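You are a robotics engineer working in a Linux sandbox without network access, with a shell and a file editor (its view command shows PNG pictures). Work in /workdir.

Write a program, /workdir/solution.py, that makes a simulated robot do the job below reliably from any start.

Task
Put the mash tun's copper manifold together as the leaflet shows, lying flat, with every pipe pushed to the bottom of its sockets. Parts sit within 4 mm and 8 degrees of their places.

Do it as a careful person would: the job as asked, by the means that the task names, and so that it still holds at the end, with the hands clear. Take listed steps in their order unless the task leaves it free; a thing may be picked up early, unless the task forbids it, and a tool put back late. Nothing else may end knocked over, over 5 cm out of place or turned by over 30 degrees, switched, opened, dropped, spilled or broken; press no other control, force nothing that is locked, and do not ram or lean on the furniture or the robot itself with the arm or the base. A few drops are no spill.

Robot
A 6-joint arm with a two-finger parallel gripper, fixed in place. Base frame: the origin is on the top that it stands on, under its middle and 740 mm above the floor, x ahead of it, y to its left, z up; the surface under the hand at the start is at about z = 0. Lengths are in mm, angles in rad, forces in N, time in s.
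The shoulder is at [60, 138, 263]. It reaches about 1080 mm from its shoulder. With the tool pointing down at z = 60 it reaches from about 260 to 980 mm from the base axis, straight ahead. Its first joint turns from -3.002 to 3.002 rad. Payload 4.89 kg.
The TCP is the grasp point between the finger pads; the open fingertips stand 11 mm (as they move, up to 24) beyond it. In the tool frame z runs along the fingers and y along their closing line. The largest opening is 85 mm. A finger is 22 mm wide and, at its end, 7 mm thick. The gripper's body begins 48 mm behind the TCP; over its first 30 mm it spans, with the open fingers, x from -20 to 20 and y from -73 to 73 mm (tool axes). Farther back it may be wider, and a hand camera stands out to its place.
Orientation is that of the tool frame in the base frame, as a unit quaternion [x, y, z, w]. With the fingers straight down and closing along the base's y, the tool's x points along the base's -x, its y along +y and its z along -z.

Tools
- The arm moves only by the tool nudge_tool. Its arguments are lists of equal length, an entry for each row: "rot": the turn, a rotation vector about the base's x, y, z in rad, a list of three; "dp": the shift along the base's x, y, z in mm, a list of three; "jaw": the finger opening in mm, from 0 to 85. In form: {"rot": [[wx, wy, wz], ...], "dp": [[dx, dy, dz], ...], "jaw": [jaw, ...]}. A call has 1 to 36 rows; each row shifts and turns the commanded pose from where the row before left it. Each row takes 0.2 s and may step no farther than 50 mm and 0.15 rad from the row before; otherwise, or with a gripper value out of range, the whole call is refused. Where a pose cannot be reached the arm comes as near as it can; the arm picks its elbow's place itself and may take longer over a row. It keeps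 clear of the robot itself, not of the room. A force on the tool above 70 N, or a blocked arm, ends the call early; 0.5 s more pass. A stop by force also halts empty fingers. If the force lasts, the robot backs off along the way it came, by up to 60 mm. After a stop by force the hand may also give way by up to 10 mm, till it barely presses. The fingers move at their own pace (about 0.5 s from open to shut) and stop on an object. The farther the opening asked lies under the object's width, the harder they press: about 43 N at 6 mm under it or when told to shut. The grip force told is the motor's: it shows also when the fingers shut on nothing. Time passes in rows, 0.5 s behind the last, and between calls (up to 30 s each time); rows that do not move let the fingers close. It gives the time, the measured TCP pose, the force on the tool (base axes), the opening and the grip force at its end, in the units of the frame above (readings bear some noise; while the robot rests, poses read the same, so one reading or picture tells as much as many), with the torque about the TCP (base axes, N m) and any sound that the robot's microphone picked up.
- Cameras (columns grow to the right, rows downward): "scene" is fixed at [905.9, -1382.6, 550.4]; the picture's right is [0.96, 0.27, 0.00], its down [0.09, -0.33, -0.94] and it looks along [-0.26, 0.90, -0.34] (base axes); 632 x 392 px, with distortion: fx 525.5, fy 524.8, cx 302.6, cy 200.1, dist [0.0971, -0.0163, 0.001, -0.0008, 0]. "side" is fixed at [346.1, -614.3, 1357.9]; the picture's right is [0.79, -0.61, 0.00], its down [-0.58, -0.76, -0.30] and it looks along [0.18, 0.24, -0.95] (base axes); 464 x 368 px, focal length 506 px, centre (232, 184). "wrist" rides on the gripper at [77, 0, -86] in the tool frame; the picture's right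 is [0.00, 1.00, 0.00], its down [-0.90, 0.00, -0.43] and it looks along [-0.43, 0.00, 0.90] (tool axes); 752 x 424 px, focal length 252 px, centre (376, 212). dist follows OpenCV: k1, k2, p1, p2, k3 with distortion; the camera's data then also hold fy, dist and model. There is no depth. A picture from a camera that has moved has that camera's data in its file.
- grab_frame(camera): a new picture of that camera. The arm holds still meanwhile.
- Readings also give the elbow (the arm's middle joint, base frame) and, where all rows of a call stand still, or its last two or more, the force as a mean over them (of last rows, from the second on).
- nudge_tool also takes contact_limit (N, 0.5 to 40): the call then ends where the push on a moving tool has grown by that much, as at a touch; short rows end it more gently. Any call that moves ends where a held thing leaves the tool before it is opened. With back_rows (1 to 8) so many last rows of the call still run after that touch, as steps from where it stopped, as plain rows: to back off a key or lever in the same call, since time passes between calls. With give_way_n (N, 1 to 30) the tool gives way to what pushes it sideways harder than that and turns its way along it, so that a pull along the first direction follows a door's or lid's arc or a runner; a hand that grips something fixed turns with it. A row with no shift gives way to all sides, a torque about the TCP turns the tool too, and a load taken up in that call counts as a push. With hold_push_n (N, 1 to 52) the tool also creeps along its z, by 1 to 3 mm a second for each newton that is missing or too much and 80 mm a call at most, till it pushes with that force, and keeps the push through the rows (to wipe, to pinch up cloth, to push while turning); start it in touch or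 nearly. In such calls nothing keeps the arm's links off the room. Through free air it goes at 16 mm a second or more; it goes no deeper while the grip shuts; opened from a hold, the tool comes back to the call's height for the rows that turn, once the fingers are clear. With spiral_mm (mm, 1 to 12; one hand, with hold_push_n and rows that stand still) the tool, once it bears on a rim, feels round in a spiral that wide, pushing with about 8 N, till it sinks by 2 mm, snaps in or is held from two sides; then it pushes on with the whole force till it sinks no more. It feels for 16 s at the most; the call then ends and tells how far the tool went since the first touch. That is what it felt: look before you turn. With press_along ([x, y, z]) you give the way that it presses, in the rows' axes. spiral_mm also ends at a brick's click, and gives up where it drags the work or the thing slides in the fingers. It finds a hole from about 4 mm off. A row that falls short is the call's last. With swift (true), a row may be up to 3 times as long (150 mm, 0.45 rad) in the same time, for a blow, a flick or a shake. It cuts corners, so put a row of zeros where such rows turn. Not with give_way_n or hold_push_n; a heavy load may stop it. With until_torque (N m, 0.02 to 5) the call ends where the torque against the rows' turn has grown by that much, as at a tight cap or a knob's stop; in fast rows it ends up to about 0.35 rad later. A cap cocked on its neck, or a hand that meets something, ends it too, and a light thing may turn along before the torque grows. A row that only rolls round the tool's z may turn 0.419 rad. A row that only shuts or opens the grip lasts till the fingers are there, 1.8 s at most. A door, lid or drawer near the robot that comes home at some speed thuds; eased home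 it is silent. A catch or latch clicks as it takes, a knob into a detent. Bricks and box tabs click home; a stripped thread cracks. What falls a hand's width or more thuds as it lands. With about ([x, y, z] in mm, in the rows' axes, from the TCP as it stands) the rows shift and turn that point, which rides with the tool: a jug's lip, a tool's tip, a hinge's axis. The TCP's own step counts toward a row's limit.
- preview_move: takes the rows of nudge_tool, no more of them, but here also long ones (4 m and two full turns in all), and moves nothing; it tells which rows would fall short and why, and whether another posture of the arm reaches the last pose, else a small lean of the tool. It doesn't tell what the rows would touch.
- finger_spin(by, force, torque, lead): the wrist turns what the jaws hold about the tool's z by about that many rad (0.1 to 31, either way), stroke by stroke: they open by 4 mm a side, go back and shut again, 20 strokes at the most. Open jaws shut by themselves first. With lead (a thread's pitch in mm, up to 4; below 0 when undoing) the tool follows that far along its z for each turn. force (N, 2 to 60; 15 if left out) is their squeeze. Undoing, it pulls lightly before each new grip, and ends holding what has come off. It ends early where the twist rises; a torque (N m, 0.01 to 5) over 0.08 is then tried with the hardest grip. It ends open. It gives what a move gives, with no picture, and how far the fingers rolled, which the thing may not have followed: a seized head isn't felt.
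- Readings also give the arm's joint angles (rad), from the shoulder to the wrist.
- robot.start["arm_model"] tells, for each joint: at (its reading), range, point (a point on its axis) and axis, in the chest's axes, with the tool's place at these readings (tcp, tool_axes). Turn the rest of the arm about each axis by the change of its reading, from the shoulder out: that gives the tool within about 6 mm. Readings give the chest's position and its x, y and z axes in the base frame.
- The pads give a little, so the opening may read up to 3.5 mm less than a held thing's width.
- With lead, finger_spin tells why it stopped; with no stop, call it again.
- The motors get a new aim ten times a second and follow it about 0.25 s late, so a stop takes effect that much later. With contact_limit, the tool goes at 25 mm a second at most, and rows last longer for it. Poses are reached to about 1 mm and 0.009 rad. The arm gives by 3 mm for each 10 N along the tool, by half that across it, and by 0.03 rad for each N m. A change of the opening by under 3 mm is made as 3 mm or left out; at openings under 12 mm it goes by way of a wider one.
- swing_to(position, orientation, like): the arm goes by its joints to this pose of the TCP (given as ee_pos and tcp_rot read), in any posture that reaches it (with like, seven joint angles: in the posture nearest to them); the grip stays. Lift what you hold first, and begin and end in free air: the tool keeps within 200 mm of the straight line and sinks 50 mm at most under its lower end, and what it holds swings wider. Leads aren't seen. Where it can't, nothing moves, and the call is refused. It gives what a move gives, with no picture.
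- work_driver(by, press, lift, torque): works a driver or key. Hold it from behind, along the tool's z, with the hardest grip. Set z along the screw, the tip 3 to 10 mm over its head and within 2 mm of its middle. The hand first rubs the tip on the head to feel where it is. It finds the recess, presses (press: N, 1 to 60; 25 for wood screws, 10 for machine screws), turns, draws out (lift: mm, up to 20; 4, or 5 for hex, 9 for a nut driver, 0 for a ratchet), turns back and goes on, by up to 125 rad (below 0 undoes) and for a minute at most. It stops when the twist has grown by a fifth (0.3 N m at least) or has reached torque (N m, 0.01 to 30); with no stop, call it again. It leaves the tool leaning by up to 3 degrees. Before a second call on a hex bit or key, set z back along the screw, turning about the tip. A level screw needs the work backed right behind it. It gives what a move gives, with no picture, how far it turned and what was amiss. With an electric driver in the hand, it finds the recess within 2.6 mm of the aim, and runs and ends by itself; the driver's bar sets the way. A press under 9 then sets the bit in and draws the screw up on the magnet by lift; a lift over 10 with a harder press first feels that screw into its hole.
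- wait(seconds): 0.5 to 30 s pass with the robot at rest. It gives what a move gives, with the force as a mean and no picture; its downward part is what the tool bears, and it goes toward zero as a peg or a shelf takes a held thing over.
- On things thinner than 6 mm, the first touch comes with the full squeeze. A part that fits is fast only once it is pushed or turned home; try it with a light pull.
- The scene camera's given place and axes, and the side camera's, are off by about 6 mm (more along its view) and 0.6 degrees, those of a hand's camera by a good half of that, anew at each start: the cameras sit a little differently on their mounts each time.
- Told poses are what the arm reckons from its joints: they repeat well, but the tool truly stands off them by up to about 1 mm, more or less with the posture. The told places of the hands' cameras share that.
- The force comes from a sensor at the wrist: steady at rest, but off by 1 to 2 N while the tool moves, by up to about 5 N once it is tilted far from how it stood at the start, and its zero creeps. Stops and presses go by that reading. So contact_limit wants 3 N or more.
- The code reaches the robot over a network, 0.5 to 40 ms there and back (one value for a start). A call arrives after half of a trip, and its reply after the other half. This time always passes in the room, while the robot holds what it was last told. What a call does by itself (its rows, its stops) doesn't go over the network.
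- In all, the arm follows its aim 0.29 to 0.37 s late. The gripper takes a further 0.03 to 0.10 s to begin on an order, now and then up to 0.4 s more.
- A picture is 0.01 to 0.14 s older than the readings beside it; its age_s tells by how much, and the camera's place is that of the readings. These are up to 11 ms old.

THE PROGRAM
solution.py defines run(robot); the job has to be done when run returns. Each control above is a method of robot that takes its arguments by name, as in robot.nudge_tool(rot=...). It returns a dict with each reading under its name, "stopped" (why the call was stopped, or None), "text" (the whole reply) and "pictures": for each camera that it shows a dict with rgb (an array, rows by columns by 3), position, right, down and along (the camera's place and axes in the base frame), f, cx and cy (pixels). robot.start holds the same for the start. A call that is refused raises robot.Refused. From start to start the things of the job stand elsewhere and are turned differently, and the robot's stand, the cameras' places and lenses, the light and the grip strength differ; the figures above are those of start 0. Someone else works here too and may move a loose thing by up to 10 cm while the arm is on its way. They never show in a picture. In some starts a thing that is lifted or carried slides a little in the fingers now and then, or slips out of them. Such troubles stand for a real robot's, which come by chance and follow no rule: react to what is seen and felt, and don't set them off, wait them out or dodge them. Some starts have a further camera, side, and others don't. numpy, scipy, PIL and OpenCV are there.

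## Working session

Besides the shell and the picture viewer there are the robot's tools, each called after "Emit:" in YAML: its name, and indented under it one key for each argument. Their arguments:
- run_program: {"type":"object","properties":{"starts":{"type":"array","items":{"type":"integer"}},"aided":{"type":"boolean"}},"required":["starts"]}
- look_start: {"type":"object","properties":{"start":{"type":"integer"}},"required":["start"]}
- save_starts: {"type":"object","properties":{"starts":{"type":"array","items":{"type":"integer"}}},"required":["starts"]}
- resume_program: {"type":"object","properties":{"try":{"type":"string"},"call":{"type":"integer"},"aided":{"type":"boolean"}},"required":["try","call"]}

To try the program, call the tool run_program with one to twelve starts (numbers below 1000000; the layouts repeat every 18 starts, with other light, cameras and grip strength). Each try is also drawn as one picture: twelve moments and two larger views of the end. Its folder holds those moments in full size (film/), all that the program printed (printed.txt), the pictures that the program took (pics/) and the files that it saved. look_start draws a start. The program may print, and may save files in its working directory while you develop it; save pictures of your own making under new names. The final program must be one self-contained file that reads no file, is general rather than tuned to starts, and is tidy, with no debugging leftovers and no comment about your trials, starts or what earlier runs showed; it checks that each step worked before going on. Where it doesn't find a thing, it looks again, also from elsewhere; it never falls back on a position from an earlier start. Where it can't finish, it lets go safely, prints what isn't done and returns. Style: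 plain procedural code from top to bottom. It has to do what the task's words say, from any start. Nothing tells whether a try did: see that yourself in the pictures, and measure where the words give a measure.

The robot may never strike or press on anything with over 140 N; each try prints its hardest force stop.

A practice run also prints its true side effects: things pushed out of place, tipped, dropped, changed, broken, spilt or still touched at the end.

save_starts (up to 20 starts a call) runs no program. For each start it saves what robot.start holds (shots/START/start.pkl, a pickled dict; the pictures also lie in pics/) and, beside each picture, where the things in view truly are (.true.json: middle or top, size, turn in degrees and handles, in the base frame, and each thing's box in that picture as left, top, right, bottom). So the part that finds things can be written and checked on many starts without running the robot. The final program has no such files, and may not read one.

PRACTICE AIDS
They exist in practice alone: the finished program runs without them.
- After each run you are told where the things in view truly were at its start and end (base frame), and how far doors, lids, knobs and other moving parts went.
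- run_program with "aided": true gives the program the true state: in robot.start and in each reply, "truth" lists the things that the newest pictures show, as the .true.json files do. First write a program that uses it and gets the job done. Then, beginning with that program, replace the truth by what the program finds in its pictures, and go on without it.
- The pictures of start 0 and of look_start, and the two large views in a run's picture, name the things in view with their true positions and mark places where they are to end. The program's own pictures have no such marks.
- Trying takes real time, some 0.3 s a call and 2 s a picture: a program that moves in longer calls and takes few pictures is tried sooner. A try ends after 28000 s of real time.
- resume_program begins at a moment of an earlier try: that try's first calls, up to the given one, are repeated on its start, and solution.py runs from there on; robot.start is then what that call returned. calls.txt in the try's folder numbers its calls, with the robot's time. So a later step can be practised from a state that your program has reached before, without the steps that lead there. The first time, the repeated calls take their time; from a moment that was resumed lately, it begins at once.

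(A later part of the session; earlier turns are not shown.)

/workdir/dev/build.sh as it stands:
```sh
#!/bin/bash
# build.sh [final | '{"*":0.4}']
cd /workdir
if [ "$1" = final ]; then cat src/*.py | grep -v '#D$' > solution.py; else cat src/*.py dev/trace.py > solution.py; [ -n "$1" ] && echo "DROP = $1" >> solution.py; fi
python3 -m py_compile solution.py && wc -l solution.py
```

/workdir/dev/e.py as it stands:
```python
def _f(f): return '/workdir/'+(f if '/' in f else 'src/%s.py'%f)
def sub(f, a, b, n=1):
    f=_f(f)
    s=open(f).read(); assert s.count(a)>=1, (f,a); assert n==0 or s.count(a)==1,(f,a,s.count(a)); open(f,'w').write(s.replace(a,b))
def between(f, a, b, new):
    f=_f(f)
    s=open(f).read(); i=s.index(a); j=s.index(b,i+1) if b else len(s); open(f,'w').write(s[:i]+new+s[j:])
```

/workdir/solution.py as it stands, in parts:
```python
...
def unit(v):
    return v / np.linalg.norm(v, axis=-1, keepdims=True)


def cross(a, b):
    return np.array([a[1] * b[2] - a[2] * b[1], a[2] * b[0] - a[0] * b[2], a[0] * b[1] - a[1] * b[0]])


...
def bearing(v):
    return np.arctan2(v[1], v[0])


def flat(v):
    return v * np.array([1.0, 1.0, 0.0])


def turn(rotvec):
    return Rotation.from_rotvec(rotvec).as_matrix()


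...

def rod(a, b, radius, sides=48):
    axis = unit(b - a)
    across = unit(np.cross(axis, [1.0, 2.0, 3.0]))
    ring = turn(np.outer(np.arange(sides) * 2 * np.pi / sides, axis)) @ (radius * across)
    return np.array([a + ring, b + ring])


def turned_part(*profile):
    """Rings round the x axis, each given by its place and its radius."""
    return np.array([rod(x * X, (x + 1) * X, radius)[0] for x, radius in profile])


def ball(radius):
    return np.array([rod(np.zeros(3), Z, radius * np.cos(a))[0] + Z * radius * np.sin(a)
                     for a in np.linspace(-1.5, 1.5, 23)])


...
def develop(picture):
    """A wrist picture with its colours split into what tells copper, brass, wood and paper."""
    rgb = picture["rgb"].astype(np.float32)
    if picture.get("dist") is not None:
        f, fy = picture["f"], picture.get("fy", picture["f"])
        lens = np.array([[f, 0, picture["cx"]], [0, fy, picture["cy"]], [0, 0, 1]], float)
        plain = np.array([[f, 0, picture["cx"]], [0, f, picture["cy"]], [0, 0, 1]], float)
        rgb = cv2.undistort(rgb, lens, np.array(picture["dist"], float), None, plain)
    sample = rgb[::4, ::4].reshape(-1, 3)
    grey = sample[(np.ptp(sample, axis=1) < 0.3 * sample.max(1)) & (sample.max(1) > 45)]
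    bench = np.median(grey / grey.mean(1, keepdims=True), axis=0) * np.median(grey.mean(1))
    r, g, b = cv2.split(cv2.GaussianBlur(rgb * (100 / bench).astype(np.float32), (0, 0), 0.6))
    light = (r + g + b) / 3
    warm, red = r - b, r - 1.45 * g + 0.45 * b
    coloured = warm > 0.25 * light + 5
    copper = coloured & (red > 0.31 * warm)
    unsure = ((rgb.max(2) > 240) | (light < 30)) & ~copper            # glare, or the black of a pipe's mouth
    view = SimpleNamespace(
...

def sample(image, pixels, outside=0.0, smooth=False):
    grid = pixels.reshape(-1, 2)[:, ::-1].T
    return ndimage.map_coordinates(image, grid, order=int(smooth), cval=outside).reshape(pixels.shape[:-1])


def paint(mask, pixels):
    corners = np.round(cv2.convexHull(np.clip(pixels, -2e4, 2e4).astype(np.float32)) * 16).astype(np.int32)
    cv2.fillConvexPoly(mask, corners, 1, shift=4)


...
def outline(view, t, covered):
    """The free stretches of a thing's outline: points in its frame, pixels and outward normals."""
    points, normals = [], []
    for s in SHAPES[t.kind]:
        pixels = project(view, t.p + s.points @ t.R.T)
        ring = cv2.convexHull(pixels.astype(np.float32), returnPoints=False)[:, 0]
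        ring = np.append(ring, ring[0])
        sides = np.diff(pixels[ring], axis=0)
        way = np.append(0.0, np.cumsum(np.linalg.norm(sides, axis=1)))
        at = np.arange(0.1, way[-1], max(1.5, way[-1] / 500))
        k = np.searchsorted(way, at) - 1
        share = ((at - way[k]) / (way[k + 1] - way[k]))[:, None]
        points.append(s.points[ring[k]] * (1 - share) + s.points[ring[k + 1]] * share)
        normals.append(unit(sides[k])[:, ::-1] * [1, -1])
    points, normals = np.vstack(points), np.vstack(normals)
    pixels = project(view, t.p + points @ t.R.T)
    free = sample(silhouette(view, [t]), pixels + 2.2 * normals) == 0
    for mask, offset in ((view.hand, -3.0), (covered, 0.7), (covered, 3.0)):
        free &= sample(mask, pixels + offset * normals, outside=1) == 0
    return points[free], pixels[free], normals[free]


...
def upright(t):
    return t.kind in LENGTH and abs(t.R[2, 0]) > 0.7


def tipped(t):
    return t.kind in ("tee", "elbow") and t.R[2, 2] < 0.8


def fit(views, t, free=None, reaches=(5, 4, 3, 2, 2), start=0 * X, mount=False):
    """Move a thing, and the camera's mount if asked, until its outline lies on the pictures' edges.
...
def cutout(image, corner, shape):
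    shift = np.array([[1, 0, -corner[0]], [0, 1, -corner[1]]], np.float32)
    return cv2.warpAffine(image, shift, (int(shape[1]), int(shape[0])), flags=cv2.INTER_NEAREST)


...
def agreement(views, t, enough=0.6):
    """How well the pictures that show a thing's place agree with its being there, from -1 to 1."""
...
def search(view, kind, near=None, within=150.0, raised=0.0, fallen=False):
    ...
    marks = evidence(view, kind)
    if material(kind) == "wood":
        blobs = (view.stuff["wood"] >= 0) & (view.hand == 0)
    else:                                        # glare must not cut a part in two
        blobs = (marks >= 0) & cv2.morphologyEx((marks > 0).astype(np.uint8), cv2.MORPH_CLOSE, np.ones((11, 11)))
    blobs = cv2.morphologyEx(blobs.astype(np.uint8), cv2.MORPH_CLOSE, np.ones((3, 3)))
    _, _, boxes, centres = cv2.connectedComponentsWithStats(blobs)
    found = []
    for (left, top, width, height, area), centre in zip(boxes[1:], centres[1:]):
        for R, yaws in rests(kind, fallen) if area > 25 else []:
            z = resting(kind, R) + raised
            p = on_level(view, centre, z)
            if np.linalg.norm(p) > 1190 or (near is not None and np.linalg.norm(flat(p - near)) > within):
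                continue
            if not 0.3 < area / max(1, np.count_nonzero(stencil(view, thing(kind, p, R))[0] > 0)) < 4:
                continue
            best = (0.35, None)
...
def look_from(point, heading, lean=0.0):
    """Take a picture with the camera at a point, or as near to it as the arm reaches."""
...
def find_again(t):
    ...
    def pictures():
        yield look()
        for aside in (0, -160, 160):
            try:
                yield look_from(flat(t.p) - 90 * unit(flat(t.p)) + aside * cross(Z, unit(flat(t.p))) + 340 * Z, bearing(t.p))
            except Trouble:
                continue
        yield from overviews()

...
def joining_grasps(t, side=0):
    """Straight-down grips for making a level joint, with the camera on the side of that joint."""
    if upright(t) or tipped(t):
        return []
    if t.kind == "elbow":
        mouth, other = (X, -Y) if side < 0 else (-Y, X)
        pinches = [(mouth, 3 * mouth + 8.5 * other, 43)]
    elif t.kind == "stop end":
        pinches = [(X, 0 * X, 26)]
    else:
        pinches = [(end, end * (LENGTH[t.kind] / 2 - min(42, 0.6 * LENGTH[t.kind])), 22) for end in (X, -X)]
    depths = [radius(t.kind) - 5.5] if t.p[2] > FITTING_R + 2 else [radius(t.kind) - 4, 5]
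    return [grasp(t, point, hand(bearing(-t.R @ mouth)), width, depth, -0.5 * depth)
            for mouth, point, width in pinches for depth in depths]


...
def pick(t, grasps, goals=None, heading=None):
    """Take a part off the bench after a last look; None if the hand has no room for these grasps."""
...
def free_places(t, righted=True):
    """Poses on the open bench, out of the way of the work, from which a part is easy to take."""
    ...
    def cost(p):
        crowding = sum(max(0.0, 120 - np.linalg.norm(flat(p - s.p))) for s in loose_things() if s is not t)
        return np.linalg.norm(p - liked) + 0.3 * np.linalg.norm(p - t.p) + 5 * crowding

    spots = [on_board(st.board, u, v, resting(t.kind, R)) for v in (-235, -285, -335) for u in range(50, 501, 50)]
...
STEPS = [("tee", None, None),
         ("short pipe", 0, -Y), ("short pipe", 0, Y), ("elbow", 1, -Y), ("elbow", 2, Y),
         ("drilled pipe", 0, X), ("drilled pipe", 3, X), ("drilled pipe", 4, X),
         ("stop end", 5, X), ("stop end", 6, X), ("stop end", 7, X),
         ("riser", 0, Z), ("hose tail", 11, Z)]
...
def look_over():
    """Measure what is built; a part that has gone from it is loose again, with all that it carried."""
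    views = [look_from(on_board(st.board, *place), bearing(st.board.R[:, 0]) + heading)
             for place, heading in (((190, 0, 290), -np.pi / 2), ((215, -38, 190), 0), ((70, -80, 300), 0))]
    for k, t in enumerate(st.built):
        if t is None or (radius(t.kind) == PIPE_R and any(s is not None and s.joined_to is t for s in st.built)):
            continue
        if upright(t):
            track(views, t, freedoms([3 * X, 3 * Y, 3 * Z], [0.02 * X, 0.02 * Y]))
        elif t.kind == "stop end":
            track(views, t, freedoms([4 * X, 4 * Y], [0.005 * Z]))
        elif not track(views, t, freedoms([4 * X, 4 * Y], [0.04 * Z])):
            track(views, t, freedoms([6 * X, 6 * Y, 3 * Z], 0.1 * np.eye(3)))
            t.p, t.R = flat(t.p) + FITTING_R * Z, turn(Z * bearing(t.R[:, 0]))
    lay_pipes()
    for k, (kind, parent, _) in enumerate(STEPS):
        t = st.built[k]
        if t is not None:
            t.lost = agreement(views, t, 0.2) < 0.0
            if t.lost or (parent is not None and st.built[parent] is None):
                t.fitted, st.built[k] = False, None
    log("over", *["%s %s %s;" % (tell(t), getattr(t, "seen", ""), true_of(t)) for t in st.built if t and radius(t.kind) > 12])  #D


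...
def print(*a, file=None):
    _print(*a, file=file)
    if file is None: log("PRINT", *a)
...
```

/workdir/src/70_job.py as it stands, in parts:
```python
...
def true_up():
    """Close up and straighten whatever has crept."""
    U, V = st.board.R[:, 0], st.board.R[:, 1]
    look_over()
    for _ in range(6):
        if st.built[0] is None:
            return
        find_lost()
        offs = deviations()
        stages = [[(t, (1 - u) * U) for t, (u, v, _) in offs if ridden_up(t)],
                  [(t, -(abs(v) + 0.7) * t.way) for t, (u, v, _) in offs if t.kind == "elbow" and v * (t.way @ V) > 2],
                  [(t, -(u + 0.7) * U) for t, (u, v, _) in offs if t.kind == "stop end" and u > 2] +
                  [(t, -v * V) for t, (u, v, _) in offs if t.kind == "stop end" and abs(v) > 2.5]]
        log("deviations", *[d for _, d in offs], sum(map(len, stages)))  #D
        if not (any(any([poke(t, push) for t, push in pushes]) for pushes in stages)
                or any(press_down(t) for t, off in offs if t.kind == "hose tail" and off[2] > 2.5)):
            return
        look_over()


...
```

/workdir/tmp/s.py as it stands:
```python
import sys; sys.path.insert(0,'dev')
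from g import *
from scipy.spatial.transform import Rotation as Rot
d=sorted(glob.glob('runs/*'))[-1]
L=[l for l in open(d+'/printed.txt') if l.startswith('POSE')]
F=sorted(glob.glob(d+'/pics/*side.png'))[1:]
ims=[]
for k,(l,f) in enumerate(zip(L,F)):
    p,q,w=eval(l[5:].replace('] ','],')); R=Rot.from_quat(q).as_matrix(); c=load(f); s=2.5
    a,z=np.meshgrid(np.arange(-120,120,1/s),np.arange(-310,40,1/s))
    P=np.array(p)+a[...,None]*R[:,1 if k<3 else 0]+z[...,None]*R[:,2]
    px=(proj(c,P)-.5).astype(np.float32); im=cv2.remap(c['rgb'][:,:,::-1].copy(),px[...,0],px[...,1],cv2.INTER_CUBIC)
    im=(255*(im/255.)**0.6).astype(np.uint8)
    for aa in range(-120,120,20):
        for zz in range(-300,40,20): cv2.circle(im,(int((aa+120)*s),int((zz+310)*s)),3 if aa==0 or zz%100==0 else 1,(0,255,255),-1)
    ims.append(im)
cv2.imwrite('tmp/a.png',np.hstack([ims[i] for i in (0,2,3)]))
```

View /workdir/tmp/a.png

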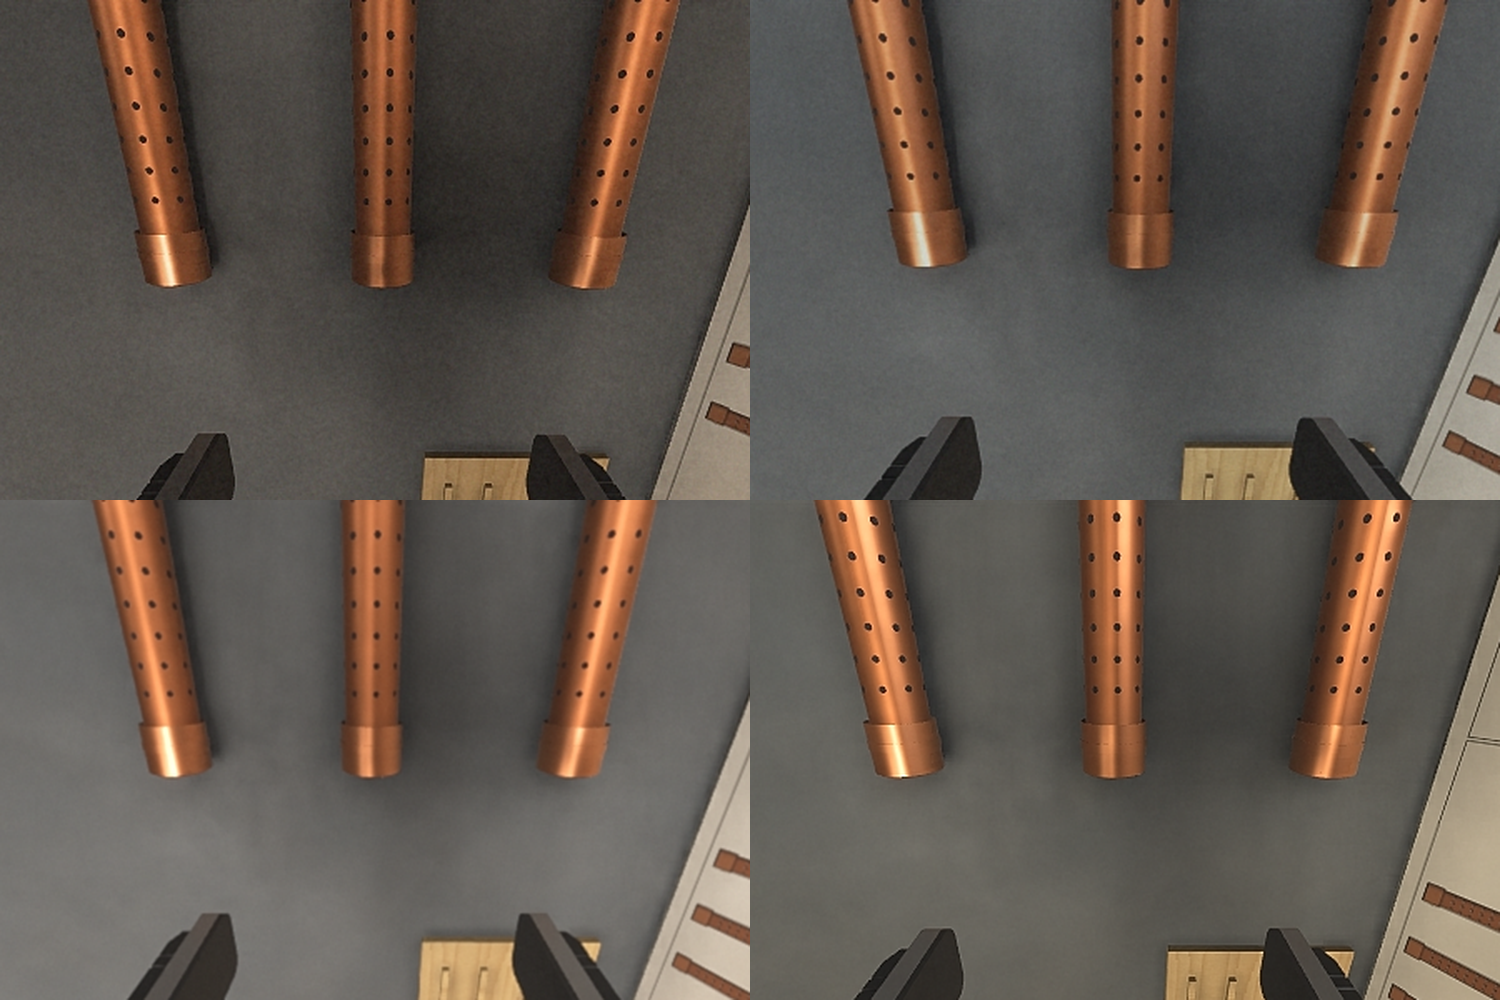

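```bash
cd /workdir; for d in runs/03[124]_*; do grep deviations $d/log.txt | tail -1 | sed 's/.*deviations//; s/  */ /g; s/\[ /[/g; s/ 0\. *\]/]/g; s/ \]/]/g'; done; grep -h "poked" runs/02[4-8]*/log.txt runs/03*/log.txt | sed 's/  */ /g; s/\[ /[/g' | cut -c1-120 | tail -8; dev/build.sh final; awk 'length>125 {print FILENAME": "FNR": "length}' solution.py | wc -l; python3 -m pyflakes solution.py 2>&1 | head
```

```text
 [0.9 0.] [0. -1.1] [0. 0.6] [1.6 -1.] [0.5 -1.9] [0.7 -0.2] [1.3 -0.2 0.7] 0
 [0.1 0.] [0. -0.4] [0.1 1.5] [0.7 0.2] [0.4 -1.] [0.6 0.3] [1. 0. 0.4] 0
 [-0.4 0.] [-0.2 -1.5] [-0.1 0.1] [0.3 0.1] [0.1 -2.3] [0.2 0.8] [-0.4 0. 0.1] 0
 [0.2 0.] [-0. -0.8] [-0. 1.2] [0.7 -0.2] [0.4 -2.2] [0.2 1.3] [0.3 0.2 0.5] 0
 [-0.4 -0.] [-0.2 -0.9 -0.] [-0.4 0.9 -0.] [0.8 0.5 -0.] [0.6 -1.6 -0.] [0.7 0.2 -0.] [-0.1 -1. 0.3] 0
 [0.1 -0.] [0.1 -1.3] [0. 1.3] [0.7 0.2] [0.7 -1.] [0.6 1.4] [0.1 -0.3 -0.] 0
 [-0. 0.] [-0.1 -1.1] [-0.3 0.6] [0.8 -0.7] [0.6 -0.2] [0.6 -0.] [0.2 -0.7 0.9] 0
 [0.1 -0.] [0.4 -0.6] [0.1 0.4] [0.4 -0.2] [0.3 0.1] [0.5 1.] [0.2 -0.6 -0.1] 0
 [-0. 0.] [0.2 -0.8] [-0.1 0.] [0.6 0.2] [0.4 -0.1] [0.3 -0.1] [0.3 0.1 -0.3] 0
 [0.1 -0.] [-0. -1.] [-0. 0.3] [1. 1.1] [0.4 -1.5] [0.7 0.8] [0.5 -0.5 -0.3] 0
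 [-0.3 0.] [-0.1 -0.6] [-0.2 1.1] [0.5 -0.3] [0.4 -1.2] [0.5 1.5] [0.3 -0.7 0.7] 0
 [-0.5 -0.] [-0.4 -0.5] [-0.4 1.2] [0.4 -0.4] [0.4 -0.] [0.2 1.5] [-0.2 -0.5 0.8] 0
 [0.1 0.] [-0. -0.6] [-0.2 0.2] [0.7 0.6] [0.6 -0.6] [0.8 0.1] [0.5 -0.6 0.2] 0
 [-0.2 -0.] [-0.1 -0.8] [0.1 0.8] [0.5 -1.5] [0.3 -1.1] [0.3 1.3] [0.4 0. 0.3] 0
 [-0.1 0.] [0. -0.8] [-0. 0.8] [0.6 -0.1] [0.6 -1.] [0.4 1.4] [0.4 -0.6 0.6] 0
 [0.3 0.] [0.2 -1.3] [0.1 0.9] [0.8 -0.2] [0.5 -0.3] [0.6 0.8] 0
 [-0.3 -0.] [-0.2 -0.6 -0.] [-0.4 0.5 -0.] [0.7 -1.1 -0.] [0.5 -1. -0.] [0.6 0.5 -0.] [0.1 0.2 -0.1] 0
 [0. 0.] [0.1 -0.9] [0.1 0.2] [0.4 0.2] [0.1 -1.2] [0.1 0.1] 0
 [-0.2 -0.] [-0.1 -0.5] [-0.3 0.7] [0.7 0.4] [0.7 -0.5] [0.7 0.5] [-0.1 -0.8 0.8] 0
 [-0.2 -0.] [-0.3 -0.4] [-0.1 0.9] [0.5 0.3] [0.6 -0.5] [0.2 0.6] [0.2 -0.6 0.2] 0
 [0. -0.] [-0. -0.1] [-0.2 1.] [0.6 -0.1] [0.6 -0.8] [0.5 2.2] [0.5 -0.8 0.4] 0
 [0.3 -0.] [-0.2 -0.4] [-0.4 0.8] [1. -0.5] [0.6 -1.] [0.4 1.3] [0.6 -0.3 0.3] 0
 [0.3 -0.] [-0.1 -1.5 -0.] [0. 0.7 -0.] [0.7 -0.2 -0.] [0.4 -1.9 -0.] [0.2 0.8 -0.] [0.7 -0.5 -0.4] 0
 [0.7 -0.] [0.2 -0.3] [0.1 1.2] [1.3 -0.3] [0.6 -0.8] [0.5 0.9] [1.3 0.1 0.8] 0
 [0.2 -0.2] [0.1 -0.] [0. 0.9] [0.8 -0.6] [0.5 -0.3] [0.6 0.2] [0.4 -0.8 0.2] 0
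 [-0.1 -0.] [0.1 -1.3] [-0.1 0.3] [0.7 -0.2] [0.9 0.1] [0.9 0.6] [0.7 -0.7 0.7] 0
 [-0.1 -0.] [-0.2 -0.3] [-0.1 1.1] [0.9 1.3] [0.7 -0.9] [0.7 1.] [0.6 -0.6 0.5] 0
725.0 #474/95 poked stop [254.5 35.1 13. ]179.8 [0. -4.7 0. ] [0.2 1.5 -0.9] true[266.2 34.6 13. ] y89 t90
747.9 #486/98 poked stop [250.8 -50.8 13. ]-179.8 [0. -2.7 0. ] [0.2 1.1 0. ] true[251.3 -50.9 13. ] y90 t90
756.1 #491/98 poked stop [250.8 -134.8 13. ]-179.7 [0. -2.8 0. ] [0.6 1.1 -0.7] true[251.1 -134.4 13. ] y90 t90
772.9 #497/98 poked stop [249.2 35. 13. ]179.8 [-15.9 0. 0. ] [2.7 0.4 0.1] true[249.3 34.6 13. ] y90 t90
494.1 #360/73 poked elbow[87. -124.9 13. ]88.7 [4.3 -0. 0. ] [-0.9 -0.7 -0.4] true[86.4 -125.4 13. ] y90 t0
514.1 #372/76 poked stop [251.7 -123.7 13. ]180.0 [-0. 3.9 0. ] [0.4 -1.1 -0.3] true[251.4 -123.8 13. ] y90 t90
580.1 #423/88 poked stop [250.4 55.4 13. ]-179.8 [0. -3.3 0. ] [-0.1 0.9 -0.1] true[251.7 55.7 13. ] y90 t90
692.9 #439/99 poked stop [250.9 47.4 13. ]179.9 [-0. -2.6 0. ] [0. 0.1 -0.1] true[251.1 47.5 13. ] y90 t90
1669 solution.py
1
python3.13: No module named pyflakes
```

```bash
cd /workdir; sed -i 's/t.kind == "stop end" and abs(v) > 2.5\]/t.kind == "stop end" and abs(v) > 2]/' src/70_job.py; dev/build.sh final; awk 'length>120 {print FNR": "length": "$0}' solution.py | cut -c1-150; python3 - <<'EOF'
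import ast,re,collections
src=open('/workdir/solution.py').read(); tree=ast.parse(src)
names=collections.Counter(n.id for n in ast.walk(tree) if isinstance(n,ast.Name) and isinstance(n.ctx,ast.Load))
import builtins
top=set()
for n in tree.body:
    if isinstance(n,(ast.FunctionDef,ast.ClassDef)): top.add(n.name)
    elif isinstance(n,ast.Assign): top|={x.id for t in n.targets for x in ast.walk(t) if isinstance(x,ast.Name)}
    elif isinstance(n,(ast.Import,ast.ImportFrom)): top|={a.asname or a.name for a in n.names}
print('unused top',[t for t in top if not names[t]])
for f in tree.body:
    if isinstance(f,ast.FunctionDef):
        st={n.id for n in ast.walk(f) if isinstance(n,ast.Name) and isinstance(n.ctx,ast.Store)}|{a.arg for n in ast.walk(f) if isinstance(n,ast.arguments) for a in n.args+n.kwonlyargs+[x for x in (n.vararg,n.kwarg) if x]}|{n.name for n in ast.walk(f) if isinstance(n,(ast.FunctionDef,ast.ExceptHandler)) and n is not f and n.name}
        ld={n.id for n in ast.walk(f) if isinstance(n,ast.Name) and isinstance(n.ctx,ast.Load)}
        if st-ld-{'_'}: print(f.name,'unused',st-ld-{'_'})
        if ld-st-top-set(dir(builtins)): print(f.name,'UNDEFINED',ld-st-top-set(dir(builtins)))
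        if (st&top): print(f.name,'shadows',st&top)
print(re.findall(r'\.(?:seen|since|bias|margin|score|dropped)\b',src))
EOF
grep -n "#" solution.py | grep -v "# ---" | sed 's/.*#/#/' 
```

```text
1669 solution.py
489: 125:     allowed = [np.full(len(points), max(1.0, 0.6 * view.f / np.linalg.norm(t.p - view.p))) for view, points, _, _ in matches]
593: 125:         score = fit(views, t, free, (8, 5, 3, 2, 2), st.board.R @ step) - 0.004 * np.linalg.norm(t.p - p) - 0.02 * step.any()
867: 125:                 yield look_from(flat(t.p) - 90 * unit(flat(t.p)) + aside * cross(Z, unit(flat(t.p))) + 340 * Z, bearing(t.p))
876: 131:             if best[0] > 0.75 or any(np.linalg.norm(hint.p - p) < 40 for p in examined) or (far and agreement([view], hint) < 0.7):
1273: 124:             g = pick(t, any_grasps, free_places(t, righted), bearing(st.board.R[:, 0]) if upright(t) or tipped(t) else None)
unused top ['run']
turn shadows {'rotvec'}
rod shadows {'radius'}
turned_part shadows {'radius'}
ball shadows {'radius'}
develop shadows {'sample'}
sample shadows {'outside'}
paint shadows {'corners'}
cutout shadows {'shift'}
search unused {'left', 'top'}
joining_grasps shadows {'pinches'}
free_places shadows {'crowding'}
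look_over unused {'kind'}
[]
# a fitting's arm, a socket's depth, prong to prong
# Pipes, stop ends and the hose tail lie along their own x, which points out of the socket.
# The tee's run is along its x and the elbow has an arm there; both have another along -y.
# x points down
# glare, or the black of a pipe's mouth
# capped, as sockets glow red inside
# glare must not cut a part in two
# how far behind the pipe board's middle the wall's posts and sill begin
# to be looked for, or looked at again from near by
# how far short of a grasp the hand stops for a last look
# a little high, to clear the boards' chocks
# a round part may lie with any side up
# a quarter turn is all that the hand can give
# turned this far and let go, it falls flat
# a fitting's axis against the board
# where the tee is put down
# a fitting's middle to its sockets' bottoms
# one that is hit on its rim rides up the board at little force
# one that was dropped may face the other way
# it binds; drawing it back would pull the base out too
# The leaflet's steps: the part, the step whose part takes it, and the way there in the board's axes.
```

```bash
cd /workdir; cat > tmp/ed.py <<'EOF'
exec(open('/workdir/dev/e.py').read())
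sub('00_head','''def turn(rotvec):
    return Rotation.from_rotvec(rotvec).as_matrix()''','''def turn(vector):
    return Rotation.from_rotvec(vector).as_matrix()''')
sub('20_shapes','''def rod(a, b, radius, sides=48):''','''def rod(a, b, r, sides=48):''')
sub('20_shapes','''@ (radius * across)''','''@ (r * across)''')
sub('20_shapes','''radius)[0] for x, radius in profile])''','''r)[0] for x, r in profile])''')
sub('20_shapes','''def ball(radius):
    return np.array([rod(np.zeros(3), Z, radius * np.cos(a))[0] + Z * radius * np.sin(a)
                     for a in np.linspace(-1.5, 1.5, 23)])''','''def ball(r):
    return np.array([rod(np.zeros(3), Z, r * np.cos(a))[0] + Z * r * np.sin(a) for a in np.linspace(-1.5, 1.5, 23)])''')
sub('30_vision','''    sample = rgb[::4, ::4].reshape(-1, 3)
    grey = sample[(np.ptp(sample, axis=1) < 0.3 * sample.max(1)) & (sample.max(1) > 45)]''','''    some = rgb[::4, ::4].reshape(-1, 3)
    grey = some[(np.ptp(some, axis=1) < 0.3 * some.max(1)) & (some.max(1) > 45)]''')
sub('30_vision','''def sample(image, pixels, outside=0.0, smooth=False):''','''def sample(image, pixels, beyond=0.0, smooth=False):''')
sub('30_vision','cval=outside','cval=beyond')
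sub('30_vision','outside=1)','beyond=1)')
sub('30_vision','''    corners = np.round(cv2.convexHull(np.clip(pixels, -2e4, 2e4).astype(np.float32)) * 16).astype(np.int32)
    cv2.fillConvexPoly(mask, corners, 1, shift=4)''','''    hull = np.round(cv2.convexHull(np.clip(pixels, -2e4, 2e4).astype(np.float32)) * 16).astype(np.int32)
    cv2.fillConvexPoly(mask, hull, 1, shift=4)''')
sub('30_vision','''    allowed = [np.full(len(points), max(1.0, 0.6 * view.f / np.linalg.norm(t.p - view.p))) for view, points, _, _ in matches]''',
'''    allowed = [np.full(len(points), max(1.0, 0.6 * view.f / np.linalg.norm(t.p - view.p)))
               for view, points, _, _ in matches]''')
sub('35_search','''    shift = np.array([[1, 0, -corner[0]], [0, 1, -corner[1]]], np.float32)
    return cv2.warpAffine(image, shift,''','''    offset = np.array([[1, 0, -corner[0]], [0, 1, -corner[1]]], np.float32)
    return cv2.warpAffine(image, offset,''')
sub('35_search','(left, top, width, height, area)','(_, _, width, height, area)')
sub('35_search','''        score = fit(views, t, free, (8, 5, 3, 2, 2), st.board.R @ step) - 0.004 * np.linalg.norm(t.p - p) - 0.02 * step.any()
''','''        score = fit(views, t, free, (8, 5, 3, 2, 2), st.board.R @ step)
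        score -= 0.004 * np.linalg.norm(t.p - p) + 0.02 * step.any()
''')
sub('45_lost','''        for aside in (0, -160, 160):
            try:
                yield look_from(flat(t.p) - 90 * unit(flat(t.p)) + aside * cross(Z, unit(flat(t.p))) + 340 * Z, bearing(t.p))
''','''        out = unit(flat(t.p))
        for aside in (0, -160, 160):
            try:
                yield look_from(flat(t.p) - 90 * out + aside * cross(Z, out) + 340 * Z, bearing(out))
''')
sub('45_lost','''            if best[0] > 0.75 or any(np.linalg.norm(hint.p - p) < 40 for p in examined) or (far and agreement([view], hint) < 0.7):
''','''            known = any(np.linalg.norm(hint.p - p) < 40 for p in examined)
            if best[0] > 0.75 or known or (far and agreement([view], hint) < 0.7):
''')
sub('50_grasp','''            g = pick(t, any_grasps, free_places(t, righted), bearing(st.board.R[:, 0]) if upright(t) or tipped(t) else None)
''','''            heading = bearing(st.board.R[:, 0]) if upright(t) or tipped(t) else None
            g = pick(t, any_grasps, free_places(t, righted), heading)
''')
sub('50_grasp','''        pinches = [(mouth, 3 * mouth''','''        holds = [(mouth, 3 * mouth''')
sub('50_grasp','''        pinches = [(X, 0 * X, 26)]''','''        holds = [(X, 0 * X, 26)]''')
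sub('50_grasp','''        pinches = [(end, end *''','''        holds = [(end, end *''')
sub('50_grasp','''for mouth, point, width in pinches for''','''for mouth, point, width in holds for''')
sub('50_grasp','''        crowding = sum(max(0.0, 120''','''        company = sum(max(0.0, 120''')
sub('50_grasp','''+ 5 * crowding
''','''+ 5 * company
''')
sub('70_job','''    for k, (kind, parent, _) in enumerate(STEPS):
        t = st.built[k]''','''    for k, (_, parent, _) in enumerate(STEPS):
        t = st.built[k]''')
sub('70_job','''    for k, t in enumerate(st.built):
        if t is None or (radius''','''    for t in st.built:
        if t is None or (radius''')
EOF
python3 tmp/ed.py; grep -n "outside=" src/*.py; dev/build.sh final; awk 'length>120 {print FNR": "length}' solution.py; cp -r src tmp/src_v5; md5sum solution.py
```

```text
1673 solution.py
4766c4825e3e215c0fa5209024fd898f  solution.py
```

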